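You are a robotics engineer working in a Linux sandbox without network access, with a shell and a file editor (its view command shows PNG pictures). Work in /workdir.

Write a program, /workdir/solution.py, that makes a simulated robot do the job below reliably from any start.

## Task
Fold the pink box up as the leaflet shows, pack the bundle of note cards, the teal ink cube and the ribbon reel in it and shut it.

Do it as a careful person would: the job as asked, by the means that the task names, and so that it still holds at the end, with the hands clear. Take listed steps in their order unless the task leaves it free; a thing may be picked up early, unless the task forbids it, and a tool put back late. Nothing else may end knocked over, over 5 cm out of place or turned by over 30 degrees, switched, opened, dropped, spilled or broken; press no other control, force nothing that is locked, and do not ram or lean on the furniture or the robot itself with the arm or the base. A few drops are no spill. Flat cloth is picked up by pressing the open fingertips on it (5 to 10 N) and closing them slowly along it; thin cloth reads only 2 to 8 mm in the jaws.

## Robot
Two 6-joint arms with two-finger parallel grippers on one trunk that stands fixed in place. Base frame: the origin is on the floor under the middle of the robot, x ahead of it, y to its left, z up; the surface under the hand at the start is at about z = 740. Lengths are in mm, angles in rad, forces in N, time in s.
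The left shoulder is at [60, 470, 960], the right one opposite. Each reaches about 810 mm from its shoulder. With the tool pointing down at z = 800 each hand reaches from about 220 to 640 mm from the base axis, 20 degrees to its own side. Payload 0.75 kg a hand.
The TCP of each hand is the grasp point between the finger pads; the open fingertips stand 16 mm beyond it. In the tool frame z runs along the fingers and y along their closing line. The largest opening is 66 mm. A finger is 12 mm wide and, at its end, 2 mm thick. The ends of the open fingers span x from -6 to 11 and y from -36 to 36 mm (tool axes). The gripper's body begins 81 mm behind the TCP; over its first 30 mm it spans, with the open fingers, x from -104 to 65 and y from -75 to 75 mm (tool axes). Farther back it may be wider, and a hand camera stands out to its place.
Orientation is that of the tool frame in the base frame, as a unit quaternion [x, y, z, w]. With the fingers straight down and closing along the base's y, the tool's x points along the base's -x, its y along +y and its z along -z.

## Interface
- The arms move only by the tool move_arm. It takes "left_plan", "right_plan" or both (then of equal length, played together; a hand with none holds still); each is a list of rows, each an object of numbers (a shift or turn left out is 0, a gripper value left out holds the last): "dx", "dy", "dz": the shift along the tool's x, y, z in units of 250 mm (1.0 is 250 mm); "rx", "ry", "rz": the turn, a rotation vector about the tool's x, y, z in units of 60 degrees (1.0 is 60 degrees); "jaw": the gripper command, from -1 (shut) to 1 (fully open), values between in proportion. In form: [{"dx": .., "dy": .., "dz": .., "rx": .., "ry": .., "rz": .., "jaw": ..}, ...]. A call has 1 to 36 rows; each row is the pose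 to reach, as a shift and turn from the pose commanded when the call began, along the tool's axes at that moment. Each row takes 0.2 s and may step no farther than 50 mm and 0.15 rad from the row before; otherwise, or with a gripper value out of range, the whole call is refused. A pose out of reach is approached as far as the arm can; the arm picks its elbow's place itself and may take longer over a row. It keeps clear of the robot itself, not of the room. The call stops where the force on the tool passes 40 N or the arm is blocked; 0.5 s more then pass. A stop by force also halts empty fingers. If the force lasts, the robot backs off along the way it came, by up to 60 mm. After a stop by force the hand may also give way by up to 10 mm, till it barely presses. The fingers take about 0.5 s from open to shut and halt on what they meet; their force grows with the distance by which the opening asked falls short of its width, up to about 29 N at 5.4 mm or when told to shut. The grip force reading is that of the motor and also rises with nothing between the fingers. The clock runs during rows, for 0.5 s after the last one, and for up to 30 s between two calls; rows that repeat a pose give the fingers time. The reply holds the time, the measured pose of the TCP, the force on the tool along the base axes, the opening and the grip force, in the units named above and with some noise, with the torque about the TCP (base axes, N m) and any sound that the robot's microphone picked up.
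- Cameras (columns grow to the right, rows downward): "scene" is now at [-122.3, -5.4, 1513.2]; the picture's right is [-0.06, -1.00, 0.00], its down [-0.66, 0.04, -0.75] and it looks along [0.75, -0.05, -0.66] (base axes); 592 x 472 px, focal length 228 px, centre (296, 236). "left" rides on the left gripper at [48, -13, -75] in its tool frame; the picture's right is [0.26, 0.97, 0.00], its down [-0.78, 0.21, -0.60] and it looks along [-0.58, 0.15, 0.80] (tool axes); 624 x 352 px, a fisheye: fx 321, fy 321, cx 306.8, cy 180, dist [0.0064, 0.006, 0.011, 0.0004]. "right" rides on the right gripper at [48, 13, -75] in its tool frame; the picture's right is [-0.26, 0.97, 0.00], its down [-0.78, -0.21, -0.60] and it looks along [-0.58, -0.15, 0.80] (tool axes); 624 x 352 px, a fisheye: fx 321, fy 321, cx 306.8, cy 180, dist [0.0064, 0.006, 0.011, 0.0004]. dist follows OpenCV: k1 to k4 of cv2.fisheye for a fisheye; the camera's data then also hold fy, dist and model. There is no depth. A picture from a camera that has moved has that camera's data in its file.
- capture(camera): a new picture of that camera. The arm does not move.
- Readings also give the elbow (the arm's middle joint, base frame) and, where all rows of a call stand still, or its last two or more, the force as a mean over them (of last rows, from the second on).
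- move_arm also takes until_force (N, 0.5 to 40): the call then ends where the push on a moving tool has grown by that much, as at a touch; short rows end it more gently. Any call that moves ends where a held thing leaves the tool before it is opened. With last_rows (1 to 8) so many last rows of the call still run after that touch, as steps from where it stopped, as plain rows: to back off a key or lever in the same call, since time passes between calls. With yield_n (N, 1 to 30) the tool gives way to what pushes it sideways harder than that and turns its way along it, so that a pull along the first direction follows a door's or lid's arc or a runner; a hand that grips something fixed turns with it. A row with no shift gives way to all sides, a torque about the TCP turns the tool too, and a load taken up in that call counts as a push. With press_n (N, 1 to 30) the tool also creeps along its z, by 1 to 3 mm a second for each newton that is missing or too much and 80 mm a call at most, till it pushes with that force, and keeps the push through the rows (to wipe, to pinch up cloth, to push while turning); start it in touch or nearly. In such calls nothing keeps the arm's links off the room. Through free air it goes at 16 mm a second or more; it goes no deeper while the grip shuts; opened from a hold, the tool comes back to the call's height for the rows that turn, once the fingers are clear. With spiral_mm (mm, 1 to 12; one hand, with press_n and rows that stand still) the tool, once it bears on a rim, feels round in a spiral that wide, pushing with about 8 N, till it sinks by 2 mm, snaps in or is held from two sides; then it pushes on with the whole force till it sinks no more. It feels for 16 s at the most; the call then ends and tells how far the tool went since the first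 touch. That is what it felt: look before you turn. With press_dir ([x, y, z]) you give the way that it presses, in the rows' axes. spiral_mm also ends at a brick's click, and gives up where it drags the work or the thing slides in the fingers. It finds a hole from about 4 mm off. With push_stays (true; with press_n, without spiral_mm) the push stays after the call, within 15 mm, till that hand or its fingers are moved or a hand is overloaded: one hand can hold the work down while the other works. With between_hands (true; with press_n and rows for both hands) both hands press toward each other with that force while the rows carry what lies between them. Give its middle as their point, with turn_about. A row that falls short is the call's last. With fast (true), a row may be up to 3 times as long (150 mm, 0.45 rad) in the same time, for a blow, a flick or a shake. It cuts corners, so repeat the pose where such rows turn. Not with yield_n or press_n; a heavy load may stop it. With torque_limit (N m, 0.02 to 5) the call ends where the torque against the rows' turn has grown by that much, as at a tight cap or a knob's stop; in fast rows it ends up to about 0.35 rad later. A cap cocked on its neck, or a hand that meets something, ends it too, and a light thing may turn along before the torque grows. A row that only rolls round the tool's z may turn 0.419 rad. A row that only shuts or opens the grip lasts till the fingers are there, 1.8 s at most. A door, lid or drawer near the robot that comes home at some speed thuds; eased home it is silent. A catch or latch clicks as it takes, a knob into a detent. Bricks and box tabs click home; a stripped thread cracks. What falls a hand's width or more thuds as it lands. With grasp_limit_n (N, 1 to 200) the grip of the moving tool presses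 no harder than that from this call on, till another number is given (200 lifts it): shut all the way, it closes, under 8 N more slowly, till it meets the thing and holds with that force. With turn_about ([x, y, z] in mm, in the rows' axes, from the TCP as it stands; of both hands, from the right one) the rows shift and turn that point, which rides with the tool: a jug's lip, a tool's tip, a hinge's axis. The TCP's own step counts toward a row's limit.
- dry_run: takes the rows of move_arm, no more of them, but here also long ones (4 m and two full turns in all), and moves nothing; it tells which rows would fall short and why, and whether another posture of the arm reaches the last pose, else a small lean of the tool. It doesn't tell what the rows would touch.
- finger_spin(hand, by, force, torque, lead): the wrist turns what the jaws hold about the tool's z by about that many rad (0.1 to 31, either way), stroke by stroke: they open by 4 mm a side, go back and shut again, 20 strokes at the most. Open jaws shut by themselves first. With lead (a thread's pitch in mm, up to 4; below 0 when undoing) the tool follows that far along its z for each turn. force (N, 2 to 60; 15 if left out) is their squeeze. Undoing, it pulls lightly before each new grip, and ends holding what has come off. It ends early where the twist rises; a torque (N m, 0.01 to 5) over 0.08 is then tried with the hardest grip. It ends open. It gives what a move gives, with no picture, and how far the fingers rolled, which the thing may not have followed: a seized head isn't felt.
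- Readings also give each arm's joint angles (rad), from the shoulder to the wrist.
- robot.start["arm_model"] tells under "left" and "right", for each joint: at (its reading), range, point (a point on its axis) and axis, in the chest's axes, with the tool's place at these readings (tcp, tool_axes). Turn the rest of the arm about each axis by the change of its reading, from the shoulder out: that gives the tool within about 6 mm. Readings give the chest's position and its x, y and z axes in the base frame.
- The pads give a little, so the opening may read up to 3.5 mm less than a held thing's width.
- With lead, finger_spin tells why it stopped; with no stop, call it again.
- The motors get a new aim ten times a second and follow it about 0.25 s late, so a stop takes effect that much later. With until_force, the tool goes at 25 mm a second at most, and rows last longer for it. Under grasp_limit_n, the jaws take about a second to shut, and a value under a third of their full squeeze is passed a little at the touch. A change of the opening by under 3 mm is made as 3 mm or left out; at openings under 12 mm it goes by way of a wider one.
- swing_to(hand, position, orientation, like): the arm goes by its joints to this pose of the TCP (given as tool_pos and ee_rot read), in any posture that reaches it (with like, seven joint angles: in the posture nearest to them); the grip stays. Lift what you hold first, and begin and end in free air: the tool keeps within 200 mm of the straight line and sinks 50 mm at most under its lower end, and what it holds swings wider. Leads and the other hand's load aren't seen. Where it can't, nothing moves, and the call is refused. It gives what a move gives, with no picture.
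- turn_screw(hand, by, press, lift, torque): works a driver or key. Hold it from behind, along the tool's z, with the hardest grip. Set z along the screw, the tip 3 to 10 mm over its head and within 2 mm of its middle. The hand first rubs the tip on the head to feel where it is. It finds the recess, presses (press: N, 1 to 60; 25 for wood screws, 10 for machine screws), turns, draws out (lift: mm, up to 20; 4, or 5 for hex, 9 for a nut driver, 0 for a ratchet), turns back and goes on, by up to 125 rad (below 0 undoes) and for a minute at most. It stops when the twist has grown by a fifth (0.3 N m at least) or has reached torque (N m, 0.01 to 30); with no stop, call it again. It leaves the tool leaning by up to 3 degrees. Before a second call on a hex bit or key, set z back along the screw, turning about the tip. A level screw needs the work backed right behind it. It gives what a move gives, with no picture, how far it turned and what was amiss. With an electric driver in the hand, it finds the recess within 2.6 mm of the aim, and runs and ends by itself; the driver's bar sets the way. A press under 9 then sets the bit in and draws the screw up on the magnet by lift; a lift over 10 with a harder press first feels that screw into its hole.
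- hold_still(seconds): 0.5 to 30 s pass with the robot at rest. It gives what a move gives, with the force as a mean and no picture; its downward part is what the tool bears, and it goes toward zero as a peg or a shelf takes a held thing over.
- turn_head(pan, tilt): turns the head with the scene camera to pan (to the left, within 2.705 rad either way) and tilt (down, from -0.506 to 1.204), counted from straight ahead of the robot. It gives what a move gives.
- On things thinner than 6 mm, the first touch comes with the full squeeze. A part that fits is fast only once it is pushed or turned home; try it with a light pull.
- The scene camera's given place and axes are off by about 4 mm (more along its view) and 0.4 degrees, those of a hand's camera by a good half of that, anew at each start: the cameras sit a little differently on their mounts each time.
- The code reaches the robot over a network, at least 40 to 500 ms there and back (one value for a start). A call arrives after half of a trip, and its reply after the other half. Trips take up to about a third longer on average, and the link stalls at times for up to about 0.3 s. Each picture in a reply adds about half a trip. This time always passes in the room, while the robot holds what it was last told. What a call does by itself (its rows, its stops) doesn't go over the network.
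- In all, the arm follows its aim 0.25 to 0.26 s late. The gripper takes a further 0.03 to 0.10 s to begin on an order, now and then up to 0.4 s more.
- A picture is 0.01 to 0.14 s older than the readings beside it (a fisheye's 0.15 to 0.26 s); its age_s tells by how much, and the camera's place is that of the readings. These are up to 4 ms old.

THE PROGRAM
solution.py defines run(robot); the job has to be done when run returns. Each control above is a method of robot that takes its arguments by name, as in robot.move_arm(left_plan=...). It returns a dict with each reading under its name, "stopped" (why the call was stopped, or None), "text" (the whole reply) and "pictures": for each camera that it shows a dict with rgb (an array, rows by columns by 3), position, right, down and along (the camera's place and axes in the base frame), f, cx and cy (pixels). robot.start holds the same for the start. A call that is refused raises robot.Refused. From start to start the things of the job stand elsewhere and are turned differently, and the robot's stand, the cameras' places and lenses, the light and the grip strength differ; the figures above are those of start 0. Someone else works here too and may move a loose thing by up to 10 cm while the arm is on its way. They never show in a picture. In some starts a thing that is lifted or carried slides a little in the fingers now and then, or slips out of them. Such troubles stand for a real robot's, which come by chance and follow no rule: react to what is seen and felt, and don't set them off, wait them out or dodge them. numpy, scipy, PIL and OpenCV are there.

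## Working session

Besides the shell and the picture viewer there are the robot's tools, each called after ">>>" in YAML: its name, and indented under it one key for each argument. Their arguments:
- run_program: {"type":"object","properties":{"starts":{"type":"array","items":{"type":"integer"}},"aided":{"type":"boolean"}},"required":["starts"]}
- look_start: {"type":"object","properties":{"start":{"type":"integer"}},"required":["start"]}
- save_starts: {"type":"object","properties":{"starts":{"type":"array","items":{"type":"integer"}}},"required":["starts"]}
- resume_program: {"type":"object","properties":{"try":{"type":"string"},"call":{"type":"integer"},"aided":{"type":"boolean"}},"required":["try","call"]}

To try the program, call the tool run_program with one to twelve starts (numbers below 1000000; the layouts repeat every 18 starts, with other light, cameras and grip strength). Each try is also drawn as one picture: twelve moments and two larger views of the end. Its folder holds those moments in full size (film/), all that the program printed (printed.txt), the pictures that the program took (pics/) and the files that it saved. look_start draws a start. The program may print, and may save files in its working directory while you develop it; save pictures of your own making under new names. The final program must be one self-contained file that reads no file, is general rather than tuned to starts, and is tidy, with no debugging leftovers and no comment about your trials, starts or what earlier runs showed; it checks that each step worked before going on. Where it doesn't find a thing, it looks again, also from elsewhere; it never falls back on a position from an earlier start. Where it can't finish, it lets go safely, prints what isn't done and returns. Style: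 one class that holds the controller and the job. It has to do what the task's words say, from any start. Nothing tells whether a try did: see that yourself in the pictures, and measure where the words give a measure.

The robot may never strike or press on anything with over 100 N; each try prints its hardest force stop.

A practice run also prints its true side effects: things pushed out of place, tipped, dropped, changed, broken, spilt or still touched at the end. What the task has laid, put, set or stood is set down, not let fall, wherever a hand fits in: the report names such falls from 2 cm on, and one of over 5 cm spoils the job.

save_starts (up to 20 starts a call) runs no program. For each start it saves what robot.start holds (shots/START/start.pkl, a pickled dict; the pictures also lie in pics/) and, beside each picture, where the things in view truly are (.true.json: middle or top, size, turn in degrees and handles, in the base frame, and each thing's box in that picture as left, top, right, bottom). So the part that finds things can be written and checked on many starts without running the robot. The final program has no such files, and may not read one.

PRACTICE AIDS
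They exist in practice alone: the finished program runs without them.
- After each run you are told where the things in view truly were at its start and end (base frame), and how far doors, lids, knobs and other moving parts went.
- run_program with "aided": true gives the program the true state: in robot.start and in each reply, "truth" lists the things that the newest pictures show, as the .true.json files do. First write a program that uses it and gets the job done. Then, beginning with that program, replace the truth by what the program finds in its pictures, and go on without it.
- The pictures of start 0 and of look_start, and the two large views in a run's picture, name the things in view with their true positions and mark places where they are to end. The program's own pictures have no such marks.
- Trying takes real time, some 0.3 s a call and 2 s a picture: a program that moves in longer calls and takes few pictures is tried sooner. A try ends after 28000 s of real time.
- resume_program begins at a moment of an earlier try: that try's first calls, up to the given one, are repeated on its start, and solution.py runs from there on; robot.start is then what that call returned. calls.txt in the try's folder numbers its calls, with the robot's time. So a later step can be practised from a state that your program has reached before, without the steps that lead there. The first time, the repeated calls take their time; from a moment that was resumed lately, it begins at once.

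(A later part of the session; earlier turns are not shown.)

```bash
cd /workdir; sed -n 420,800p dev/packer.py
```

```text
    def press(self, hand, force):
        self.go(hand, (None, None, None, force))

    def wait(self, seconds):
        self.reading = self.robot.hold_still(seconds=seconds)

    def grip(self, hand, gap, squeeze=0):
        """Sets the opening at once, or shuts the fingers with a limited force."""
        self.gap[hand], self.squeeze[hand] = gap, squeeze
        self.play({hand: [(*self.command[hand], gap)] * 2})

    def check_grip(self, hand, what, least=1):
        if self.opening(hand) < least:
            raise Trouble(f'the {what} is not in the {hand} hand')

    def outer(self, hand, axes, way):
        """Makes the finger that lies towards way the working one."""
        self.finger[hand] = 1 if axes[:, 1] @ way > 0 else -1

    def rise(self, hand, height):
        u, v, z = self.tip(hand)
        self.go(hand, ((u, v, z), None, None, FREE), ((u, v, max(z, height)),))

    def travel(self, hand, tip, axes, gap=None, over=80):
        """Goes to a pose through the free air, turning the wrist the way that its range allows."""
        gap = self.gap[hand] if gap is None else gap
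        end = self.posture(hand, (*tip[:2], max(tip[2], over)), axes, gap)
        if end is None:
            raise Trouble(f'the {hand} hand cannot reach {np.round(tip)}')
        if self.tip(hand)[2] < over - 5:
            self.rise(hand, over)
        start, legs = self.joints(hand), []
        for t in np.linspace(0, 1, 2 + int(np.abs(end - start).max() / .1))[1:]:
            point, turned = self.tip_pose(hand, start + (end - start) * t, gap)
            legs.append(((*point[:2], max(point[2], over)), turned, gap))
        self.go(hand, *legs, (tip, axes), step=35, dwell=2)

    def over_lid(self):
        return self.place('flap', (0, -333))[2] + 25

    def park(self, hand):
        """Takes a hand out of the other one's way and out of the head camera's view."""
        self.finger[hand] = 0
        tip, axes = self.from_base((300, 400, 210) if hand == LEFT else (360, -480, 220), tool(0, 0, -60))
        if np.linalg.norm(self.tip(hand) - tip) > 25:
            self.travel(hand, tip, axes, over=110 if hand == LEFT else max(110, self.over_lid()))

    def feel(self, hand, u, v, height, force=5):
        """Feels down for a surface at about that height; returns the height of the tip on it."""
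        self.go(hand, ((u, v, height + 10), None, None, FREE))
        aim = height + self.tip(hand)[2] - self.clearance(hand) - 2
        for _ in range(8):
            self.go(hand, ((u, v, aim), None, None, -force * UP), step=3)
            if self.tip(hand)[2] > aim + 1:
                return self.tip(hand)[2]
            aim = self.tip(hand)[2] - 3
        raise Trouble(f'the {hand} hand felt no surface')

    def land(self, hand, u, v, height=0, force=5):
        """Feels down for a surface of known height, which refines the arm's model too."""
        self.feel(hand, u, v, height, force)
        miss = self.clearance(hand) - height
        slope = np.array([(self.clearance(hand, self.state + nudge) - height - miss) / nudge.sum()
                          for nudge in np.diag(SPREAD / 100)])
        doubt = slope @ self.cover @ slope + .7 ** 2
        if miss ** 2 < 16 * doubt:
            gain = self.cover @ slope / doubt
            self.state, self.cover = self.state - gain * miss, self.cover - np.outer(gain, slope @ self.cover)
        return self.tip(hand)[2]

    # ------------------------------------------------------------------ sight

    def angles(self, state=None):
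        return dict(zip(CREASES, (self.state if state is None else state)[ANGLES]))

    def angle(self, crease):
        return self.angles()[crease]

    def place(self, panel, point):
        return on_panel(panel, (*point, 0), self.angles())

    def assume(self, crease, angle, spread=8):
        index = ANGLES.start + CREASES.index(crease)
        self.cover[index] = self.cover[:, index] = 0
        self.state[index], self.cover[index, index] = angle, spread ** 2

    def loosen(self, spread, *creases):
        for crease in creases:
            self.assume(crease, self.angle(crease), spread)

    def expect(self, crease, angle):
        """Notes where a crease should come to rest; the next look tries other angles as well."""
        self.assume(crease, angle)
        self.unsure.add(crease)

    def picture(self, name):
        """A new picture with its camera. 'clear' marks where it shows the card or the mat under it."""
        shot = self.robot.capture(camera=name)['pictures'][name]
        red, green, blue = cv2.split(cv2.GaussianBlur(shot['rgb'].astype(np.float32), (0, 0), .7))
        light, rose = red + green + blue + 1, red + blue - 2 * green
        dark = light < .4 * np.percentile(light, 80)
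        pink, mat = (rose > .06 * light) & ~dark, (rose < -.045 * light) & (green > red) & ~dark
        clear = morph(pink | mat, cv2.MORPH_CLOSE, 11) & ~morph(morph(dark, cv2.MORPH_OPEN, 7), cv2.MORPH_DILATE, 7)
        return dict(shot, name=name, position=np.array(shot['position']), q=name in HANDS and self.joints(name),
                    axes=np.array([shot[key] for key in ('right', 'down', 'along')]).T,
                    rose=rose, dark=dark, pink=pink, mat=mat, clear=clear, vote=pink.astype(np.float32) - mat)

    def eye(self, cam, state=None, shake=np.zeros(6)):
        """The camera where the estimated joint offsets and mount put it, in the box frame."""
        state = self.state if state is None else state
        name = cam['name']
        mount = state[MOUNT[name]] + shake
        position, axes, frame = cam['position'], cam['axes'], cam['axes']
        if name in HANDS:
            read, read_axes = self.chain(name, cam['q'])[:2]
            place, frame = self.chain(name, cam['q'] + state[OFFSET[name]])[:2]
            position, axes = place + frame @ read_axes.T @ (position - read), frame @ read_axes.T @ axes
        origin, box = self.box_frame(state)
        return dict(cam, position=(position + frame @ mount[:3] - origin) @ box, axes=box.T @ axes @ spin(mount[3:]))

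    def search(self, cam):
        """Finds the box's rough place anywhere on the table, by its silhouette."""
        step, half, best = 5, 75, (-np.inf, None)
        span = np.arange(-2 * half, 2 * half + 1) * step
        for yaw in np.radians(np.arange(-180, 180, 4)):
            state = np.r_[FIRST_PLACE, yaw, self.state[BOX.stop:]]
            eye = self.eye(cam, state)
            u, v, z = eye['position']
            plumb = dict(position=eye['position'], axes=tool(0, 0, -90), f=z / step, cx=half + v / step, cy=half + u / step)
            votes = cv2.matchTemplate(sample(cam['vote'], project(eye, level_grid(span, span, 0))),
                                      silhouette(plumb, self.angles(), (2 * half + 1,) * 2), cv2.TM_CCORR)
            if votes.max() > best[0]:
                shift = (np.array(np.unravel_index(votes.argmax(), votes.shape)) - half) * step
                best = votes.max(), np.r_[FIRST_PLACE + spin(yaw * UP)[:2, :2] @ shift, yaw]
        self.state[BOX] = best[1]
        self.cover[BOX] = self.cover[:, BOX] = 0
        self.cover[BOX, BOX] = np.diag(SPREAD[BOX] ** 2)

    def scan(self, cams):
        """Sets the unsure creases to the angles whose silhouette suits the pictures best."""
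        creases, angles, eyes = list(self.unsure), self.angles(), [self.eye(cam) for cam in cams]
        expected = np.array([angles[crease] for crease in creases])

        def merit(trial):
            drawn = {**angles, **dict(zip(creases, trial))}
            area = sum((silhouette(eye, drawn, eye['vote'].shape) * eye['vote']).sum()
                       * (np.linalg.norm(eye['position']) / eye['f']) ** 2 for eye in eyes)
            return area - 4 * np.abs(trial - expected).sum() - 400 * (trial != expected).any()

        choices = np.linspace(0, 100, min(26, int(300 ** (1 / len(creases)))))
        trials = [expected, *map(np.array, itertools.product(choices, repeat=len(creases)))]
        for crease, angle in zip(creases, max(trials, key=merit)):
            self.assume(crease, angle)

    def fit(self, cam):
        """Matches the card's outline to a picture and updates the filter; False if they do not agree."""
        size = len(self.state)
        prior = np.r_[self.state, np.zeros(6)]
        known = np.diag(np.r_[np.zeros(size), SHAKE ** -2.])
        known[:size, :size] = np.linalg.inv(self.cover)
        nudges = np.diag(np.r_[SPREAD, SHAKE] / 100)

        def view(x):
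            return self.eye(cam, x[:size], x[size:]), self.angles(x)

        def outline(x, outward=0):
            eye, angles = view(x)
            return project(eye, np.vstack([face + outward * out for face, out in faces(eye, angles)]))

        x = prior
        for radius in (25, 15, 10, 6, 4, 4) if cam['name'] in HANDS else (8, 6, 4, 3, 3):
            pixels = outline(x)
            across = (np.roll(pixels, -1, 0) - pixels) @ [[0, 1], [-1, 0]]
            outward = np.sign((across * (outline(x, 1) - pixels)).sum(1))
            across *= (outward / (np.linalg.norm(across, axis=1) + 1e-9))[:, None]
            beside = pixels[:, None] + across[:, None] * np.array([[-3.], [3]])
            drawn = sample(silhouette(*view(x), cam['pink'].shape), beside)
            due = (drawn[:, 0] > .9) & (drawn[:, 1] < .1) & (sample(cam['clear'], beside).min(1) > .9)
            steps = np.arange(-radius - 3, radius + 3.1, .5)
            lines = pixels[:, None] + across[:, None] * steps[:, None]
            rose, pink, clear = (sample(cam[key], lines) for key in ('rose', 'pink', 'clear'))
            drop = (rose[:, 4:-8] - rose[:, 8:-4]).clip(0)
            score = drop * (pink[:, :-12] > .9) * (pink[:, 12:] < .1) * (clear[:, 12:] > .9)
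            weight = drop ** 2 * (np.abs(np.arange(score.shape[1]) - score.argmax(1)[:, None]) <= 3)
            found = pixels + across * (weight @ steps[6:-6] / (weight.sum(1) + 1e-9))[:, None]
            seen = due & (score.max(1) > 15)
            slope = np.array([((outline(x + d) - pixels) * across).sum(1)[seen] / d.sum() for d in nudges]).T
            for _ in range(4):
                miss = ((outline(x) - found) * across).sum(1)[seen]
                trust = .5 / (1 + (miss / (radius / 6)) ** 2)
                total = known + slope.T @ (slope * trust[:, None])
                x = x - np.linalg.solve(total, slope.T @ (trust * miss) + known @ (x - prior))
        matched = (np.abs(miss) < 1.5).sum()
        self.shown = (pixels, found, due, seen, matched)  #D
        if matched < 15 or matched < .6 * due.sum():
            return False
        self.state, self.cover = x[:size], np.linalg.inv(total)[:size, :size]
        return True

    def look(self, *hands):
        """Brings the filter up to date from the head's camera and from those of the hands named."""
        cams = [self.picture(name) for name in ('scene', *hands)]
        self.cover[BOX, BOX] += np.diag([3, 3, .02]) ** 2
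        if self.unsure:
            self.scan(cams)
        if not self.fit(cams[0]):
            raise Trouble('the box is not as it should be')
        for cam in cams[1:]:
            self.fit(cam)
        self.unsure.clear()

    def lookouts(self, hand):
        """Pictures of the table: from the head, then from a hand that goes along over it."""
        yield self.picture('scene')
        for y in (-300, -150, 0) if hand == RIGHT else (250, 100, -50):
            for x in (350, 480):
                self.travel(hand, *self.from_base((x, y, 240), tool(0, 20)), OPEN, over=230)
                yield self.picture(hand)

    def survey(self):
        """Clears the view and finds the box afresh."""
        for hand in HANDS:
            self.park(hand)
        for cam in self.lookouts(RIGHT):
            for _ in range(2):
                self.search(cam)
                if self.unsure:
                    self.scan([cam])
                if self.fit(cam):
                    return self.park(RIGHT)
        raise Trouble('the box is not to be seen')

    def spot(self, name, cam, near=None):
        """The middle and heading of one of the goods in a picture, or None."""
        step = 2 if near is None else 1
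        middle, half = (self.from_base((430, 50, 0))[0], 400) if near is None else (near, 130)
        us, vs = (centre + np.arange(-half, half + 1, step) for centre in middle[:2])
        ground = np.median(cam['rgb'][cam['mat']], 0) if cam['mat'].sum() > 500 else MAT_COLOUR
        points = level_grid(us, vs, BOARD + GOODS_HEIGHT)
        red, green, blue = cv2.split(sample(cam['rgb'] / ground * MAT_COLOUR, project(self.eye(cam), points)))
        shine = np.minimum(red, green)
        around = cv2.medianBlur(np.where(shine < 80, 125, shine).clip(0, 255).astype(np.uint8), 140 // step + 1)
        hues = np.dstack([(shine / around - 1.2) / .2,
                          ((np.minimum(green, blue) - red) / (green + 30) - .2) / .25,
                          ((np.minimum(red, green) - blue) / (green + 30) - .28) / .2]).clip(0, 1).astype(np.float32)
        hues[np.linalg.norm(points - self.from_base(self.arm[LEFT]['point'][0] * (1, 1, 0))[0], axis=2) > REACH] = 0
        best = (.35, None)
        for heading in {CARDS: range(-90, 90, 4), CUBE: range(-45, 45, 5), REEL: [0]}[name]:
            top = top_of(name, heading, step)
            match = 1 - cv2.matchTemplate(hues, top, cv2.TM_SQDIFF) / (top ** 2).sum()
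            if match.max() > best[0]:
                row, column = np.array(np.unravel_index(match.argmax(), match.shape)) + (len(top) - 1) / 2
                best = match.max(), (np.array([us[0] + row * step, vs[0] + column * step]), heading)
        self.info = best[0]  #D
        return best[1]

    def free_to(self):
        """How far to the left (base y) the mat is bare ahead of the box's first place."""
        cam = self.picture('scene')
        ys = np.arange(-60, 100, 2)
        ground = self.from_base(level_grid(FIRST_PLACE[0] + np.arange(-90, 91, 2), ys, BOARD))[0]
        taken = sample(~(cam['pink'] | cam['mat'] | cam['dark']), project(self.eye(cam), ground)) > .5
        return ys[morph(taken, cv2.MORPH_OPEN, 11).any(0)].min(initial=ys[-1])

    # ------------------------------------------------------------------ placing the box

    def calibrate(self):
        """Shows the blank to both hands' cameras from several postures, which reveals the arms' errors."""
        views = {RIGHT: [((0, -200, 130), tool(0, 0, -90)), ((0, -280, 70), tool(-20)), ((60, -100, 70), tool()),
                         ((0, -150, 130), tool(0, 0, 90)), ((-90, 100, 70), tool(20, 0, 90)),
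                         ((60, 100, 90), tool(20, 0, -90))],
                 LEFT: [((0, 150, 130), tool(-25, 8, -75)), ((-70, 240, 70), tool(8)),
                        ((0, 160, 130), tool(-14, 5, 90)), ((-20, 30, 70), tool(-35, 14, 75)),
                        ((-20, 70, 70), tool(-30, 12))]}
        self.settle(self.first_place)
        for hand, poses in views.items():
            for tip, axes in poses:
                if self.posture(hand, tip, axes) is not None:
                    self.travel(hand, tip, axes, OPEN, over=60)
                    self.look(hand)
            self.park(hand)

    def find(self):
        self.survey()
        self.first_place = FIRST_PLACE[0], min(FIRST_PLACE[1], self.free_to() - 215)

    def settle(self, place):
        """Brings the box to a place on the table, square to the robot."""
        for _ in range(4):
            if np.linalg.norm(self.state[:2] - place) < 12 and abs(self.state[2]) < .07:
                return
            for hand in HANDS:
                self.park(hand)
            if self.angle(('side', -1)) < 60:
                self.drag(place)
            else:
                self.slide(place)
            self.state[BOX] = *place, 0
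            self.cover[BOX, BOX] += np.diag([8, 8, .04]) ** 2
            self.survey()
        raise Trouble('the box does not go to its place')

    def drag(self, place):
        """Slides the flat blank under the fingertips of both hands."""
        spots = {LEFT: (0, 160), RIGHT: (0, -200)}
        for hand, axes in ((LEFT, tool(-27, 15, -65)), (RIGHT, tool(0, 0, -90))):
            self.travel(hand, (*spots[hand], 110), self.from_base(UP, axes)[1], OPEN, over=110)
            self.look(hand)
        routes = {}
        for hand, spot in spots.items():
            self.go(hand, ((*spot, 60), None, 0))
            height = self.land(hand, *spot, CARD)
            end = self.from_base((*np.add(place, spot), height))[0]
            way = end - (*spot, height)
            routes[hand] = [(None, None, None, -7 * UP), (end, None, None, 3 * way / (np.linalg.norm(way) + 2) - 7 * UP)]
        self.move(**routes, step=8)
        for hand in HANDS:
            self.rise(hand, 110)

    def slide(self, place):
        """Slides the box by its near side."""
        tip, axes = np.array([-93, -10, 26.]), tool(0, 3, -90)
        self.travel(RIGHT, tip + (-3, 0, 55), axes, 36, over=max(80, self.over_lid()))
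        self.look(RIGHT)
        self.go(RIGHT, (tip + (-3, 0, 0),), (tip,), step=10)
        self.grip(RIGHT, CARD, 12)
        self.check_grip(RIGHT, 'side')
        self.go(RIGHT, self.from_base(tip + (*place, 0), axes), step=10, dwell=2)
        self.grip(RIGHT, 24)
        self.rise(RIGHT, 80)

    def hold(self, hand, u, v, axes, force=17, height=CARD):
        """Keeps the box in place with shut fingers pressed on it."""
        self.park(OTHER[hand])
        self.finger[hand] = 0
        self.travel(hand, (u, v, 80), axes, 0)
        self.look()
        self.go(hand, ((u, v, self.land(hand, u, v, height)), None, None, -force * UP))

    # ------------------------------------------------------------------ folding

    def stroke(self, hand, edge, inward, lever, axes, course):
        """Pushes a fingertip against a flat panel's edge and takes it up; course has rows of angle, depth and push."""
        holder, inward, start = OTHER[hand], np.array([*inward, 0.]), np.array([*edge, 0.])
        angles, depths, forces = np.array(course, float).T

        def leg(angle):
            c, s = cos_sin(angle)
            radius = lever - np.interp(angle, angles, depths)
            push = np.interp(angle, angles, forces) * inward + min(lever * s / 4 - 1, 1) * UP
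            return start + (lever - radius * c) * inward + radius * s * UP, None, None, push

        self.go(hand, (start - 12 * inward + 25 * UP, axes), step=10)
        start[2] = self.land(hand, *(start - 9 * inward)[:2], force=3)
        self.press(holder, min(0, 4 - forces[0]) * inward - 22 * UP)
        self.go(hand, (start + depths[0] * inward, None, None, 3 * inward - 3 * UP), step=3)
        self.press(hand, forces[0] * inward - 2 * UP)
        first = np.degrees(2 / lever)
        for part in ((first,), (2 * first,), np.linspace(3 * first, angles[-1], 12)):
            self.go(hand, *map(leg, part), step=3 if lever < 100 or angles[-1] < 50 else 7)
        self.wait(3)
        self.press(holder, -17 * UP)
        self.go(hand, (start - 12 * inward + self.tip(hand)[2] * UP, None, None, FREE), step=10)

    def lift(self, hand, crease, edge, inward, lever, ways, enough):
        """Lifts a flat panel off the table, stroke by stroke, till it stands at enough.

        ways holds the tool's axes and the course for a panel that lies flat, and for one with a gap under its edge.
        """
        self.outer(hand, ways[0][0], (*np.negative(inward), 0))
        self.travel(hand, (*np.subtract(edge, np.multiply(inward, 12)), 60), ways[0][0], OPEN)
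        for _ in range(7):
            self.look(hand)
            if self.angle(crease) > enough:
                return
            axes, course = ways[int(lever * cos_sin(self.angle(crease))[1] > 4)]
            self.expect(crease, spring_back(course[-1][0]))
            self.stroke(hand, edge, inward, lever, axes, course)
        raise Trouble('the panel does not come up')
```

```bash
cd /workdir; sed -n 800,1250p dev/packer.py; cat dev/aid.py
```

```text
    def side(self, su):
        """Lifts a side and bends it far over, so that it springs back to upright."""
        crease = 'side', su
        if su > 0:
            hand, spot, edge, axes, v, lean = RIGHT, (-25, 35, tool(-27, 20, 150)), 10, tool(24, -8, -103), -40, 10
        else:
            hand, spot, edge, axes, v, lean = LEFT, (30, 25, tool(22, -20, -60)), 60, tool(-32, 12, -105), 68, -32

        def leg(angle):
            c, s = cos_sin(angle)
            if angle < 90:
                return (su * (91.5 + 53.5 * c + 1.5 * s), v, max(4, 53.5 * s - 14)), None, None, (-su * 3, 0, 0)
            return (su * (91.5 + 41 * c + 1.5 * s), v, 1.5 + 41 * s - 1.5 * c), None, None, (-su * 5 * s, 0, 5 * c)

        self.settle(self.first_place)
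        self.hold(OTHER[hand], *spot)
        if self.angle(crease) < 26:
            self.lift(hand, crease, (su * 145, edge), (-su, 0), 53.5,
                      [(axes, ((0, 2, 13), (20, 2.5, 12), (44, 2.5, 9))),
                       (axes, ((0, 3, 8), (40, 4, 7), (66, 4, 2)))], 26)
        axes = tool(lean, -su * 6, -90)
        self.outer(hand, axes, (su, 0, 0))
        for top in (156, 161, 166):
            rest = min(self.angle(crease), 70)
            self.travel(hand, (su * 152, v, leg(rest)[0][2]), axes, OPEN)
            self.expect(crease, 86)
            self.go(hand, *map(leg, range(int(rest), 137, 10)), step=6)
            for angle in range(141, top + 1, 5):
                self.go(hand, leg(angle), step=6)
            self.wait(6)
            u, _, z = self.tip(hand)
            rest = spring_back(np.degrees(np.arctan2(z - CARD / 2, su * u - 91.5)) + 1)
            self.go(hand, ((su * 70, v, 50), None, None, FREE), ((su * 100, v, 62),), ((su * 110, v, 85),))
            for sv in (1, -1):
                self.assume(('ear', su, sv), -10, 4)
            self.look(hand)
            if abs(self.angle(crease) - rest) < 15:
                self.assume(crease, rest, 1.5)
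            if self.angle(crease) > 84.5:
                return
        if self.angle(crease) < 78:
            raise Trouble('the side does not stay up')

    def ear(self, su, sv):
        """Pinches an ear and twists it far inward, so that it springs back to square."""
        crease = 'ear', su, sv

        def pose(swing):
            lean = 20 * (sv > 0) * np.clip(1 - swing / 75, 0, 1)
            tip = on_panel(crease, (su * 115.5, sv * 116, 0), {('side', su): 88, crease: swing})
            return tip, turn('y', su * 2) @ turn('z', su * sv * swing) @ tool(lean, 0, -90 * su * sv)

        self.settle(self.first_place)
        self.hold(LEFT, *((0, 115, tool(-28, 10, 90)) if sv < 0 else
                          (-50, 150, tool(-25, 20, 140)) if su > 0 else (70, 180, tool(-30, 0, 90))))
        rest = self.angle(crease)
        tip, axes = pose(rest)
        self.travel(RIGHT, tip + 60 * UP, axes, 40)
        self.look(RIGHT)
        self.go(RIGHT, pose(rest), step=10)
        self.grip(RIGHT, CARD, 8)
        self.expect(crease, rest)
        self.check_grip(RIGHT, 'ear')
        self.go(RIGHT, *map(pose, np.linspace(rest + 10, 150, 11)))
        self.check_grip(RIGHT, 'ear')
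        self.wait(6)
        self.go(RIGHT, *map(pose, (130, 110, 90)))
        self.unsure.clear()
        self.assume(crease, 88, 3)
        self.grip(RIGHT, 24)
        self.rise(RIGHT, 90)

    def front(self):
        """Lifts the front wall with the inner wall."""
        if self.angle('front') < 30:
            self.settle(self.first_place)
            self.hold(RIGHT, 0, -10, tool(22, 0, -90), 20)
            for crease in ('rim', 'inner'):
                self.assume(crease, 0, 2)
            self.lift(LEFT, 'front', (-10, 194), (0, -1), 112.4,
                      [(tool(-22, 10), ((0, 1, 8), (13, 4, 7), (24, 5, 6))),
                       (tool(-32, 10), ((0, 9, 3), (30, 15, 2), (85, 20, 2)))], 30)

    def roll(self):
        """Pushes the front wall up, rolls the inner wall over the ears and clicks its tabs into the floor."""
        u = -35

        def arc(angle, centre, radius):
            c, s = cos_sin(angle)
            return u, centre[0] + radius * c + 3 * s, centre[1] + radius * s - 2 * c

        self.settle(SECOND_PLACE)
        self.hold(RIGHT, 20, -25, tool(22, -8, -90), 20)
        axes = tool(-18, 20)
        self.outer(LEFT, axes, (0, -1, 0))
        rest = self.angle('front')
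        self.travel(LEFT, np.add(arc(rest, (81.6, 1.5), 100), (0, 20, 0)), axes, 58, over=130)
        self.look(LEFT)
        self.unsure |= {'front', 'rim', 'inner'}
        self.go(LEFT, *[(arc(angle, (81.6, 1.5), 100), None, None, (0, -2, 0))
                        for angle in np.linspace(rest, 90, 5)], step=8)
        self.go(LEFT, *[(arc(angle, (80, 56), 40), tool(-3, 20), None, (0, -2, -1))
                        for angle in (105, 120, 135, 150)], step=6)
        self.go(LEFT, *[((u, v, z), None, gap, (0, 1, -3))
                        for v, z, gap in ((46, 70, 52), (50, 60, 46), (52, 52, 40), (53, 44, 35))], step=4)
        self.go(LEFT, ((u, 51, 32),), ((u, 51, 20),), ((u, 52, 10),), step=4)
        self.go(LEFT, *[((u, v, z), tool(lean, 20), gap, -UP) for v, z, gap, lean in
                        ((56, 10, 30, -2), (61, 11, 24, 0), (66, 12, 18, 2), (70, 13, 14, 3))], step=4)
        self.finger[LEFT] = self.clicks = 0
        for lean in (6, 8, 10):
            self.grip(LEFT, 9, 20)
            self.go(LEFT, ((u, 78.5, 15), tool(3, 20), None, -.1 * UP), step=4)
            self.grip(LEFT, 9, 8)
            for z, force in ((13, 5), (9, 10), (6, 15)):
                self.go(LEFT, ((u, 79.5, z), tool(lean, 20), None, -force * UP), step=2)
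            self.press(LEFT, FREE)
            if self.clicks >= 2:
                break
        self.grip(LEFT, 24)
        for hand in HANDS:
            self.rise(hand, 80)
        if self.clicks < 2:
            raise Trouble('the tabs have not clicked home')
        self.unsure.clear()
        for crease, angle in (('front', 90), ('rim', 82), ('inner', 98), (('side', 1), 89), (('side', -1), 89)):
            self.assume(crease, angle, 1.5)
        self.look(LEFT)

    def clamp(self):
        """The left hand holds the tray by its front wall."""
        if not self.squeeze[LEFT]:
            self.settle(SECOND_PLACE)
            self.park(RIGHT)
            self.finger[LEFT] = 0
            self.travel(LEFT, (-35, 78, 80), tool(0, 20), 36)
            self.look(LEFT)
            self.go(LEFT, ((-35, 78, 35),), step=10)
            self.grip(LEFT, 9, 20)
            self.check_grip(LEFT, 'front wall', 5)
            self.tip_tray(0)

    def tip_tray(self, angle):
        tilt = turn('x', -angle)
        self.go(LEFT, ((-35, 83, 0) + tilt @ (0, -5, 35), tilt @ tool(0, 20), None, -4 * UP), step=3)

    def upright(self):
        """The right hand's shut fingers, from under the lid, push it up and then the back wall against the ears."""
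        _, v, z = self.tip(RIGHT)
        arc = np.linspace((np.hypot(v + 95, z - 25), np.degrees(np.arctan2(z - 25, -v - 95))), (152, 84), 8)
        self.go(RIGHT, *[((0, -95, 25) + turn('x', -angle) @ (0, -radius, 0), tool(50)) for radius, angle in arc],
                step=12)
        self.go(RIGHT, ((0, -110, 60),), ((0, -108, 42),), step=12)
        self.go(RIGHT, ((0, -86, 42), None, None, (0, 2, 0)), step=5)
        self.wait(5)

    def back(self):
        """Tips the tray, so that the right hand gets under the lid, and folds the back wall up."""
        self.clamp()
        self.outer(RIGHT, tool(55), (0, 1, 0))
        self.travel(RIGHT, (0, -365, 42), tool(55), 0, over=max(80, self.over_lid()))
        self.look()
        self.tip_tray(12)
        self.go(RIGHT, ((0, -295, 42),), step=10)
        self.expect('back', 38)
        self.expect('lid', 22)
        self.loosen(3, 'flap')
        self.tip_tray(0)
        self.upright()
        self.go(RIGHT, ((0, -200, 42), None, None, FREE), ((0, -330, 70),), ((0, -345, 200),), step=15)
        self.look()
        if self.angle('back') < 15:
            raise Trouble('the back wall has not come up')

    def twist(self, crease, grasp, swings, rest):
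        """The right hand pinches a panel of the lid, bends it through swings and lets it go at rest."""
        def pose(swing, out=0, roll=None):
            tip, axes = grasp(swing)
            return tip - out * axes[:, 2], axes @ turn('z', way_round if roll is None else roll)

        self.clamp()
        self.finger[RIGHT] = 0
        start = self.angle(crease)
        way_round = max((0, 180), key=lambda roll: self.room(RIGHT, [
            pose(start, 130, roll), *[pose(swing, 0, roll) for swing in np.linspace(start, swings[-1], 10)]]))
        self.travel(RIGHT, *pose(start, 55), 40, over=self.over_lid())
        self.loosen(4, 'back', 'lid')
        self.look(RIGHT)
        self.go(RIGHT, pose(start, 40), pose(start), step=10)
        self.grip(RIGHT, CARD, 16)
        self.expect(crease, rest)
        self.check_grip(RIGHT, 'card')
        for begin, end in zip((start, *swings), swings):
            self.go(RIGHT, *map(pose, np.linspace(begin, end, 2 + int(abs(end - begin) / 12))[1:]))
        self.check_grip(RIGHT, 'card')
        self.wait(6)
        self.go(RIGHT, *map(pose, np.linspace(swings[-1], rest, 5)[1:]))
        self.grip(RIGHT, 30)
        self.go(RIGHT, pose(rest, 90))
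        self.loosen(8, 'back', 'lid')
        self.look(RIGHT)
        if self.angle(crease) < rest - 15:
            raise Trouble('the crease has not taken')

    def wing(self, su):
        def grasp(swing):
            rotation, shift = fold({**self.angles(), ('wing', su): swing})['wing', su]
            c, s = cos_sin(np.interp(swing, (70, 140), (0, 25)))
            z, y = rotation @ (-su * s, c, 0), -su * rotation[:, 2]
            return rotation @ (su * 122, -254, 0) + shift, np.array([np.cross(y, z), y, z]).T

        self.twist(('wing', su), grasp, (90, 130, 157), 90)

    def flap(self):
        def grasp(swing):
            back, lid = self.angle('back'), self.angle('lid')
            share = np.interp(swing, (0, 105), (1, 28 / (back + lid)))
            rotation, shift = fold({'back': back * share, 'lid': lid * share, 'flap': swing})['flap']
            y, z = rotation[:, 2], rotation[:, 1]
            return rotation @ (0, -311, 0) + shift, np.array([np.cross(y, z), y, z]).T

        self.twist('flap', grasp, (105,), 58)
        self.let_go()

    # ------------------------------------------------------------------ packing

    def seek(self, name):
        for hand in HANDS:
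            self.park(hand)
        self.look()
        for cam in self.lookouts(LEFT):
            found = self.spot(name, cam)
            if found:
                return found
        raise Trouble(f'the {name} is not to be seen')

    def grasp_for(self, name, middle, heading):
        """Lean and heading of the left hand for taking a thing: it leans along the thing, never across it."""
        period = {CARDS: 180, CUBE: 90, REEL: 15}[name]
        headings = sorted(heading + np.arange(-180, 181, period), key=lambda angle: abs(angle + 20))
        for lean, angle in itertools.product((19, 26, 34, 42, 50), headings):
            axes = turn('z', angle) @ tool(0, lean)
            if all(self.posture(LEFT, (*middle, z), axes) is not None for z in (0, 80)):
                return lean, angle
        raise Trouble(f'the {name} is out of reach')

    def pack(self, name):
        """Takes one of the goods and sets it down on the floor of the box."""
        width, _, place = GOODS[name]
        self.settle(SECOND_PLACE)
        middle, heading = self.seek(name)
        if inside(middle):
            return
        for _ in range(4):
            lean, angle = self.grasp_for(name, middle, heading)
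            self.travel(LEFT, (*middle, 85), turn('z', angle) @ tool(0, lean), OPEN)
            found = self.spot(name, self.picture(LEFT), middle)
            if not found:
                raise Trouble(f'the {name} is gone')
            moved, (middle, heading) = np.linalg.norm(found[0] - middle), found
            if moved < 15:
                break
        lean, angle = self.grasp_for(name, middle, heading)
        self.go(LEFT, ((*middle, 40), turn('z', angle) @ tool(0, lean)), step=15, dwell=2)
        ground = self.feel(LEFT, *middle, BOARD, force=3)
        if ground > BOARD + 10:
            raise Trouble(f'a finger has come down on the {name}')
        self.go(LEFT, ((*middle, ground + 2), None, None, FREE))
        below = self.tip(LEFT)[2] - ground
        self.grip(LEFT, width, 18)
        self.check_grip(LEFT, name, 10)
        self.travel(LEFT, (*place, WALL + 20), tool(-min(lean, 21), 0, -90), over=WALL + 20)
        self.check_grip(LEFT, name, 10)
        self.feel(LEFT, *place, CARD + below, force=3)
        self.press(LEFT, FREE)
        self.grip(LEFT, min(self.opening(LEFT) + 9, OPEN))
        self.rise(LEFT, 90)
        if not inside(self.seek(name)[0]):
            raise Trouble(f'the {name} is not in the box')

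    # ------------------------------------------------------------------ shutting

    def raise_lid(self):
        """The right hand stands the back wall up and, opening its fingers, tilts the lid over the tray."""
        self.outer(RIGHT, tool(50), (0, 1, 0))
        _, v, z = self.place('lid', (0, -288.5))
        self.travel(RIGHT, (0, v - 27, z - 32), tool(50), 0, over=self.over_lid())
        self.go(RIGHT, ((0, v + 12, z - 38),), step=12)
        self.unsure |= {'back', 'lid'}
        self.upright()
        for v, z, gap in ((-85, 58, 18), (-79, 69, 33), (-66, 79, 47), (-51, 86, 58)):
            self.go(RIGHT, ((0, v, z), None, gap, (0, 1, 0)), step=4)
        self.go(RIGHT, ((0, -39, 87), tool(45), OPEN), step=3)

    def tuck(self):
        """The left hand brings the lid down by its flap and guides that in behind the front wall."""
        def on_flap(opening, flap):
            return on_panel('flap', (0, -320, -1.5), {'back': 88, 'lid': 92 - opening, 'flap': flap})

        axes = tool(-13, 18)
        self.go(LEFT, (None, None, None, FREE), ((0, 90, 70),), ((0, 130, 130),), ((0, 120, 200), axes, OPEN))
        self.unsure.clear()
        self.assume('back', 88, 2)
        self.assume('lid', 48)
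        self.look(LEFT)
        self.unsure |= {'back', 'lid'}
        self.outer(LEFT, axes, (0, 1, 0))
        self.go(LEFT, (on_flap(54, 58),))
        for opening, flap in ((46, 58), (38, 61), (31, 68), (27, 82), (25, 93), (24, 102)):
            self.go(LEFT, (on_flap(opening, flap),), step=5)
        for v, z in ((66, 72), (66, 61)):
            self.go(LEFT, ((0, v, z),), step=4)
        self.go(LEFT, ((0, 76, 66),), ((0, 80, 85),), step=6)

    def shut(self):
        self.settle(SECOND_PLACE)
        self.loosen(3, 'back', 'lid')
        self.hold(LEFT, 0, 78, tool(-35, 15), 20, WALL)
        self.raise_lid()
        self.tuck()
        self.finger[LEFT] = 0
        self.go(LEFT, ((0, 55, 85), tool(-25, 15), 0))
        self.go(LEFT, ((0, 55, WALL + 3),), step=5)
        for force in (2, 6, 10, 14):
            self.go(LEFT, ((0, 55, WALL - 1), None, None, -force * UP), step=2)
            if self.tip(LEFT)[2] < WALL + .5:
                break
        self.rise(RIGHT, 130)
        self.wait(8)
        for hand in HANDS:
            self.park(hand)
        self.unsure.clear()
        for crease, angle in (('back', 88), ('lid', 92), ('flap', 88)):
            self.assume(crease, angle, 3)
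        self.expect('lid', 92)
        self.look()
        if self.angle('back') + self.angle('lid') < 174:
            raise Trouble('the lid is not down')

    # ------------------------------------------------------------------ the job

    def let_go(self):
        """Sets down what a hand still carries, opens the fingers and takes both hands up."""
        for hand in HANDS:
            try:
                if self.squeeze[hand]:
                    self.grip(hand, min(self.opening(hand) + 15, OPEN))
                self.rise(hand, 110)
            except Trouble as trouble:
                print(f'letting go: {trouble}')

    def run(self):
        steps = [('find the box', self.find), ('measure the arms', self.calibrate),
                 *[('fold up a side', self.side, su) for su in (1, -1)],
                 *[('turn in an ear', self.ear, su, sv) for sv in (-1, 1) for su in (1, -1)],
                 ('lift the front wall', self.front), ('roll in the inner wall', self.roll),
                 ('lift the back wall', self.back), *[('fold in a wing', self.wing, su) for su in (1, -1)],
                 ('fold in the flap', self.flap), *[(f'pack the {name}', self.pack, name) for name in GOODS],
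                 ('shut the lid', self.shut)]
        for index, (title, step, *details) in enumerate(steps):
            if not self.attempt(title, step, details):
                print('Not done:', ', '.join(dict.fromkeys(title for title, *_ in steps[index:])))
                return
        print('The box is folded, packed and shut.')

    def attempt(self, title, step, details):
        for again in range(TRIES):
            try:
                if again:
                    self.survey()
                step(*details)
                return True
            except (Trouble, self.robot.Refused) as trouble:
                print(f'{title}: {trouble}')
                self.let_go()
        return False


def run(robot):
    Packer(robot).run()
"""Development harness: logs every move and look against the truth; can keep marks to resume from."""
import pickle,sys,traceback,os,time
from packer import *
import packer, lib
np.set_printoptions(precision=1,suppress=True,linewidth=200)
SHORT=dict(ls=('side',1),rs=('side',-1),lfe=('ear',1,1),rfe=('ear',-1,1),lbe=('ear',1,-1),rbe=('ear',-1,-1),fw='front',wt='rim',iw='inner',bw='back',l='lid',lf='flap',llw=('wing',1),rlw=('wing',-1))
FAKE=[]
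I=lambda a:' '.join(f'{x:.0f}' for x in a)
class Tap:
    def __init__(s,robot):
        s.r=robot; s.start=dict(robot.start); s.n=0; s.ang={}; s.things={}; s.Refused=robot.Refused; s.note(robot.start); s.f=open('/dev/null' if FAKE else 'log.txt','w'); s.fresh=set()
        if 'arm_model' not in s.start: s.start['arm_model']=pickle.load(open('/workdir/shots/0/start.pkl','rb'))['arm_model']
    def say(s,*a): print(s.n,*a,file=s.f,flush=True)
    def note(s,o):
        if 'truth' in o:
            T=lib.truth(o); s.things.update(T); s.ang.update({''.join(w[0] for w in k.split()):v['now'] for k,v in T.items() if 'now' in v})
            if 'lid' in T and 'back wall' not in T and 'pink box' in T:
                b=T['pink box']; p=(np.array(T['lid']['centre'])-(*b['centre'][:2],740))@turn('z',b['yaw']-180); a=np.radians(np.arange(0,100,.5)); l=np.radians(s.ang['l'])
                s.ang['bw']=np.degrees(a[np.hypot(-81.6-53.2*np.cos(a)-76.85*np.cos(a+l)-p[1],1.5+53.2*np.sin(a)+76.85*np.sin(a+l)-p[2]).argmin()])
    def __getattr__(s,name):
        def call(**k):
            o=getattr(s.r,name)(**k); s.n+=1; s.note(o)
            if name!='capture':
                for l in o['text'].split('\n'):
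                    if not l.startswith(('left_','right_','chest','head','t:','right joints','left joints','stops so')): s.say('!!',l[:170])
            return o
        return call
def where():
    st=[x for x in traceback.extract_stack() if x.filename.endswith('packer.py') and x.name not in('run','attempt','go','move','press','play','<listcomp>')]
    return '>'.join(x.name for x in st[:-1])+f'>{st[-1].name}:{st[-1].lineno}' if st else ''
class Aided(Packer):
    KEEP='state cover unsure command gap finger push lead aim reading squeeze first_place'.split()
    def __init__(s,robot,skip=0,stop=99,cheat=False):
        super().__init__(Tap(robot)); s.told={}; s.skip=skip; s.stop=stop; s.index=-1; s.cheat=cheat; s.looks=[]; s.cams=[]
    def truth(s):
        b=s.robot.things.get('pink box')
        return b and np.array([*b['centre'][:2],np.radians(b['yaw']%360-180)])
    def tell(s,tag,*hs):
        b=s.robot.things.get('pink box'); B=s.box_frame()[1]; new={k:v for k,v in s.robot.ang.items() if abs(v-s.told.get(k,0))>1.4}; s.told.update(new)
        s.robot.say(tag,*[f"| {h[0]} {I(s.tip(h))} e {I(s.tip(h)-s.tip_pose(h,s.aim[h],s.gap[h])[0])} F {I(s.reading[h+'_wrist_force']@B)} g{s.opening(h):.1f}" for h in hs],'|',b and f"{I(b['centre'][:2])} {b['yaw']%360-180:.0f}"+f" t{b['tilt']}"*(b['tilt']>0),' '.join(f'{k}={v:.0f}' for k,v in new.items()))
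    def move(s,step=20,dwell=1,**routes):
        try: super().move(step,dwell,**routes)
        finally: s.tell(where(),*routes)
    def wait(s,t): super().wait(t); s.tell(where()+' wait')
    def grip(s,h,*a): super().grip(h,*a); s.tell(where()+' grip',h)
    def picture(s,name):
        cam=super().picture(name); s.cams.append({k:v for k,v in cam.items() if k in('name','q','position','right','down','along','f','fy','cx','cy','dist','model','rgb')}); s.fits=getattr(s,'fits',''); return cam
    def fit(s,cam):
        ok=super().fit(cam); s.fits+=f" {cam['name'][0]}{'' if ok else '!'}{s.shown[4]}/{s.shown[2].sum()}"; return ok
    def errors(s):
        if s.truth() is None: return ''
        A=s.angles(); e=(s.state[BOX]-s.truth())*(1,1,57.3)
        return f"err {e} "+' '.join(f"{k}={A[n]:.0f}/{s.robot.ang[k]:.0f}" for k,n in SHORT.items() if k in s.robot.ang and abs(A[n]-s.robot.ang[k])>3.5)
    def look(s,*hs):
        s.cams=[]; s.fits=''; before=(s.state.copy(),s.cover.copy(),set(s.unsure))
        try: super().look(*hs)
        finally:
            s.robot.say(where(),'LOOK',s.fits,s.errors())
            pickle.dump(dict(cams=s.cams,before=before,after=s.state,ang=dict(s.robot.ang),box=s.truth(),where=where()),open(f'look_{s.robot.n:03d}.pkl','wb'))
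    def survey(s):
        s.fits=''
        try: super().survey()
        finally: s.robot.say(where(),'SURVEY',s.fits,s.errors())
    def land(s,h,u,v,height=0,force=5):
        a=s.state.copy(); z=super().land(h,u,v,height,force); s.robot.say(f'LAND {s.clearance(h,a)-height:.1f}'); return z
    def spot(s,name,cam,near=None):
        r=super().spot(name,cam,near); o,B=s.box_frame(); t=s.robot.things.get(name)
        s.robot.say('SPOT',name,cam['name'],f'{s.info:.2f}',r and f'{r[0]} {r[1]}',t and f"true {((t['centre']-o)@B)} {(t['yaw']-s.state[2]*57.3)%180-90:.0f} t{t['tilt']}"); return r
    def attempt(s,title,step,details):
        s.index+=1
        if s.index<s.skip: return True
        if s.index>=s.stop: return False
        d={k:getattr(s,k) for k in s.KEEP}; d['reading']={k:v for k,v in s.reading.items() if k!='pictures'}
        if not FAKE: pickle.dump((d,s.robot.n,s.robot.ang,s.robot.things),open(f'mark_{s.index}.pkl','wb'))
        s.robot.say('=== STEP',s.index,title,details); ok=super().attempt(title,step,details)
        s.robot.say('--- END',s.index,ok,f"t={s.reading['t']:.0f}",' '.join(f'{k}={v:.0f}' for k,v in s.robot.ang.items() if abs(v)>2)); return ok
    def let_go(s):
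        if sys.exc_info()[1]: s.robot.say('TROUBLE',sys.exc_info()[1])
        super().let_go()
    def load(s,run,index):
        d,s.robot.n,s.robot.ang,s.robot.things=pickle.load(open(f'/workdir/runs/{run}/mark_{index}.pkl','rb')); s.skip=index
        for k,v in d.items(): setattr(s,k,v)
        s.robot.note(s.robot.start); return s
```

```bash
cd /workdir; ls runs | tail -8; for s in 0 3; do echo "##### $s"; grep -E "=== STEP|--- END|TROUBLE|!!" runs/079_start$s/log.txt | grep -v click | cut -c1-200; done; awk '/=== STEP 10/,/=== STEP 11/' runs/079_start0/log.txt | cut -c1-200
```

```text
077_start5
078_start5
079_start0
079_start10
079_start12
079_start15
079_start3
079_start6
##### 0
0 === STEP 0 find the box []
4 --- END 0 True t=10 
4 === STEP 1 measure the arms []
59 --- END 1 True t=132 
59 === STEP 2 fold up a side [1]
107 --- END 2 True t=231 ls=85 lfe=-6 lbe=-6
107 === STEP 3 fold up a side [-1]
177 --- END 3 True t=386 rs=87 rfe=-12 ls=85 rbe=-12 lfe=-6 lbe=-6
177 === STEP 4 turn in an ear [1, -1]
195 --- END 4 True t=450 rs=87 rfe=-12 ls=85 rbe=-12 lfe=-6 lbe=87
195 === STEP 5 turn in an ear [-1, -1]
213 --- END 5 True t=499 rs=88 rfe=-12 ls=85 rbe=86 lfe=-6 lbe=87
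213 === STEP 6 turn in an ear [1, 1]
232 --- END 6 True t=562 rs=88 rfe=-12 ls=86 rbe=86 lfe=85 lbe=87
232 === STEP 7 turn in an ear [-1, 1]
253 --- END 7 True t=639 rs=88 rfe=86 ls=85 rbe=86 lfe=85 lbe=87
253 === STEP 8 lift the front wall []
305 --- END 8 True t=747 fw=44 rs=87 wt=7 rfe=86 ls=85 rbe=86 lfe=85 lbe=87
305 === STEP 9 roll in the inner wall []
344 --- END 9 True t=839 fw=90 rs=90 iw=100 wt=79 rfe=90 ls=89 rbe=86 lfe=90 lbe=87
344 === STEP 10 lift the back wall []
363 --- END 10 True t=892 fw=90 rs=90 iw=101 wt=79 bw=40 rfe=90 ls=89 rbe=86 lfe=90 lbe=87
363 === STEP 11 fold in a wing [1]
378 --- END 11 True t=932 fw=90 rs=89 iw=101 wt=80 bw=40 rfe=90 ls=89 rbe=86 lf=-2 l=-3 llw=90 lfe=90 lbe=87
378 === STEP 12 fold in a wing [-1]
392 --- END 12 True t=968 fw=90 rs=89 iw=101 wt=80 bw=40 rfe=90 ls=89 rbe=86 lf=-4 l=-3 llw=90 rlw=90 lfe=90 lbe=87
392 === STEP 13 fold in the flap []
407 --- END 13 True t=1005 fw=90 rs=89 iw=100 wt=79 bw=33 rfe=90 ls=89 rbe=86 lf=56 llw=90 rlw=90 lfe=90 lbe=87
407 === STEP 14 pack the bundle of note cards ['bundle of note cards']
430 --- END 14 True t=1057 fw=90 rs=89 iw=100 wt=79 bw=33 rfe=90 ls=89 rbe=86 lf=56 llw=90 rlw=90 lfe=90 lbe=87
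430 === STEP 15 pack the teal ink cube ['teal ink cube']
450 --- END 15 True t=1098 fw=90 rs=89 iw=100 wt=79 bw=33 rfe=90 ls=89 rbe=86 lf=56 llw=90 rlw=90 lfe=90 lbe=87
450 === STEP 16 pack the ribbon reel ['ribbon reel']
470 --- END 16 True t=1136 fw=90 rs=89 iw=100 wt=79 bw=33 rfe=90 ls=89 rbe=86 lf=56 llw=90 rlw=90 lfe=90 lbe=87
470 === STEP 17 shut the lid []
510 TROUBLE the box is not as it should be
517 TROUBLE the right hand cannot reach [-96. -10.  81.]
531 TROUBLE the right hand cannot reach [-224.   66.  240.]
539 TROUBLE the right hand cannot reach [-96. -10.  81.]
546 TROUBLE the right hand cannot reach [-96. -10.  81.]
548 --- END 17 False t=1337 fw=90 rs=89 iw=99 wt=80 bw=46 rfe=90 ls=89 rbe=86 lf=53 l=18 llw=90 rlw=90 lfe=90 lbe=87
##### 3
0 === STEP 0 find the box []
4 --- END 0 True t=9 
4 === STEP 1 measure the arms []
59 --- END 1 True t=125 
59 === STEP 2 fold up a side [1]
106 --- END 2 True t=221 lbe=-7 ls=85 lfe=-7
106 === STEP 3 fold up a side [-1]
155 --- END 3 True t=325 rbe=-13 rs=87 lbe=-7 ls=85 rfe=-13 lfe=-7
155 === STEP 4 turn in an ear [1, -1]
173 --- END 4 True t=388 rbe=-13 rs=87 lbe=87 ls=85 rfe=-13 lfe=-7
173 === STEP 5 turn in an ear [-1, -1]
191 --- END 5 True t=436 rbe=86 rs=88 lbe=87 ls=85 rfe=-13 lfe=-7
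191 === STEP 6 turn in an ear [1, 1]
210 --- END 6 True t=497 rbe=86 rs=88 lbe=87 ls=86 rfe=-13 lfe=85
210 === STEP 7 turn in an ear [-1, 1]
231 --- END 7 True t=573 rbe=86 rs=87 lbe=87 ls=86 rfe=87 lfe=85
231 === STEP 8 lift the front wall []
269 --- END 8 True t=652 rbe=86 rs=87 lbe=86 ls=85 fw=43 wt=9 rfe=87 lfe=85
269 === STEP 9 roll in the inner wall []
308 --- END 9 True t=742 rbe=86 rs=89 iw=100 lbe=86 ls=89 fw=90 wt=80 rfe=90 lfe=90
308 === STEP 10 lift the back wall []
327 --- END 10 True t=794 bw=39 rbe=86 rs=89 iw=101 lbe=87 ls=89 fw=90 wt=80 rfe=90 lfe=90
327 === STEP 11 fold in a wing [1]
342 --- END 11 True t=833 bw=39 rbe=86 rs=89 l=-3 iw=101 lbe=87 ls=89 fw=90 lf=-3 llw=90 wt=80 rfe=90 lfe=90
342 === STEP 12 fold in a wing [-1]
356 --- END 12 True t=868 bw=40 rbe=86 rs=89 l=-3 rlw=90 iw=100 lbe=87 ls=89 fw=90 lf=-6 llw=90 wt=80 rfe=90 lfe=90
356 === STEP 13 fold in the flap []
371 --- END 13 True t=904 bw=32 rbe=86 rs=89 rlw=90 iw=100 lbe=87 ls=89 fw=90 lf=58 llw=90 wt=80 rfe=90 lfe=90
371 === STEP 14 pack the bundle of note cards ['bundle of note cards']
393 --- END 14 True t=951 bw=32 rbe=86 rs=89 rlw=90 iw=100 lbe=87 ls=89 fw=90 lf=58 llw=90 wt=80 rfe=90 lfe=90
393 === STEP 15 pack the teal ink cube ['teal ink cube']
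413 --- END 15 True t=991 bw=32 rbe=86 rs=89 rlw=90 iw=100 lbe=87 ls=89 fw=90 lf=58 llw=90 wt=80 rfe=90 lfe=90
413 === STEP 16 pack the ribbon reel ['ribbon reel']
433 --- END 16 True t=1034 bw=32 rbe=86 rs=89 rlw=90 iw=100 lbe=87 ls=89 fw=90 lf=58 llw=90 wt=80 rfe=90 lfe=90
433 === STEP 17 shut the lid []
452 TROUBLE the box is not as it should be
462 TROUBLE the right hand cannot reach [-96. -10.  81.]
471 TROUBLE the right hand cannot reach [-96. -10.  81.]
480 TROUBLE the right hand cannot reach [-96. -10.  81.]
489 TROUBLE the right hand cannot reach [-96. -10.  81.]
491 --- END 17 False t=1180 bw=45 rbe=86 rs=89 l=18 rlw=89 iw=98 lbe=87 ls=89 fw=90 lf=56 llw=90 wt=81 rfe=90 lfe=91
344 === STEP 10 lift the back wall []
345 back>clamp>park>travel>rise:442 | r 16 -25 111 e -0 1 1 F -3 -3 -0 g0.0 | 347 -94 0 
346 back>clamp>park>travel:456 | r 17 -388 220 e 3 1 0 F 5 -1 3 g0.0 | 347 -94 0 
347 back>clamp>travel:456 | l -35 77 82 e -0 -1 2 F 0 -2 -1 g35.7 | 347 -94 0 
349 back>clamp:936 LOOK  s175/190 l46/48 err [ 4.3  3.5 -0.7] wt=83/79
350 back>clamp:937 | l -35 78 32 e -0 0 -3 F 0 -1 -2 g35.7 | 347 -94 0 
351 back>clamp:938 grip | l -35 78 32 e -0 -0 -3 F 5 -14 -0 g8.6 | 347 -94 -1 
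352 back>clamp>tip_tray:944 | l -37 78 32 e -2 0 -3 F 1 -3 -4 g8.6 | 345 -93 0 
353 back>travel:456 | r -3 -360 41 e -3 5 -1 F 3 -1 -3 g0.0 | 345 -93 0 
354 >back:961 LOOK  s109/119 err [ 6.8  2.1 -0.8] 
355 back>tip_tray:944 | l -38 87 32 e -3 1 -3 F 6 -16 -2 g8.6 | 345 -90 -1 t11 bw=22
356 >back:963 | r -1 -294 44 e -1 1 2 F 0 1 -1 g0.0 | 345 -89 -1 t11 bw=24 l=2
357 back>tip_tray:944 | l -36 78 32 e -1 0 -3 F -6 19 6 g8.6 | 347 -93 0 bw=12 lf=2 l=10
358 back>upright:950 | r 2 -113 174 e 2 -2 -2 F 0 -1 -3 g0.0 | 347 -94 0 bw=74
359 back>upright:952 | r 0 -109 43 e 0 -1 1 F 2 1 -2 g0.0 | 347 -94 0 bw=70 rbe=88 l=6
360 back>upright:953 | r -1 -88 41 e -1 -2 -1 F -6 -8 7 g0.0 | 347 -94 0 bw=89 l=1 lbe=90
361 back>upright:954 wait | 347 -94 0 
362 >back:969 | r -0 -345 201 e -0 -0 1 F -0 -1 0 g0.0 | 347 -95 0 bw=40 rbe=86 lbe=87
363 >back:970 LOOK  s130/145 err [4.3 2.8 0. ] 
363 --- END 10 True t=892 fw=90 rs=90 iw=101 wt=79 bw=40 rfe=90 ls=89 rbe=86 lfe=90 lbe=87
363 === STEP 11 fold in a wing [1]
```

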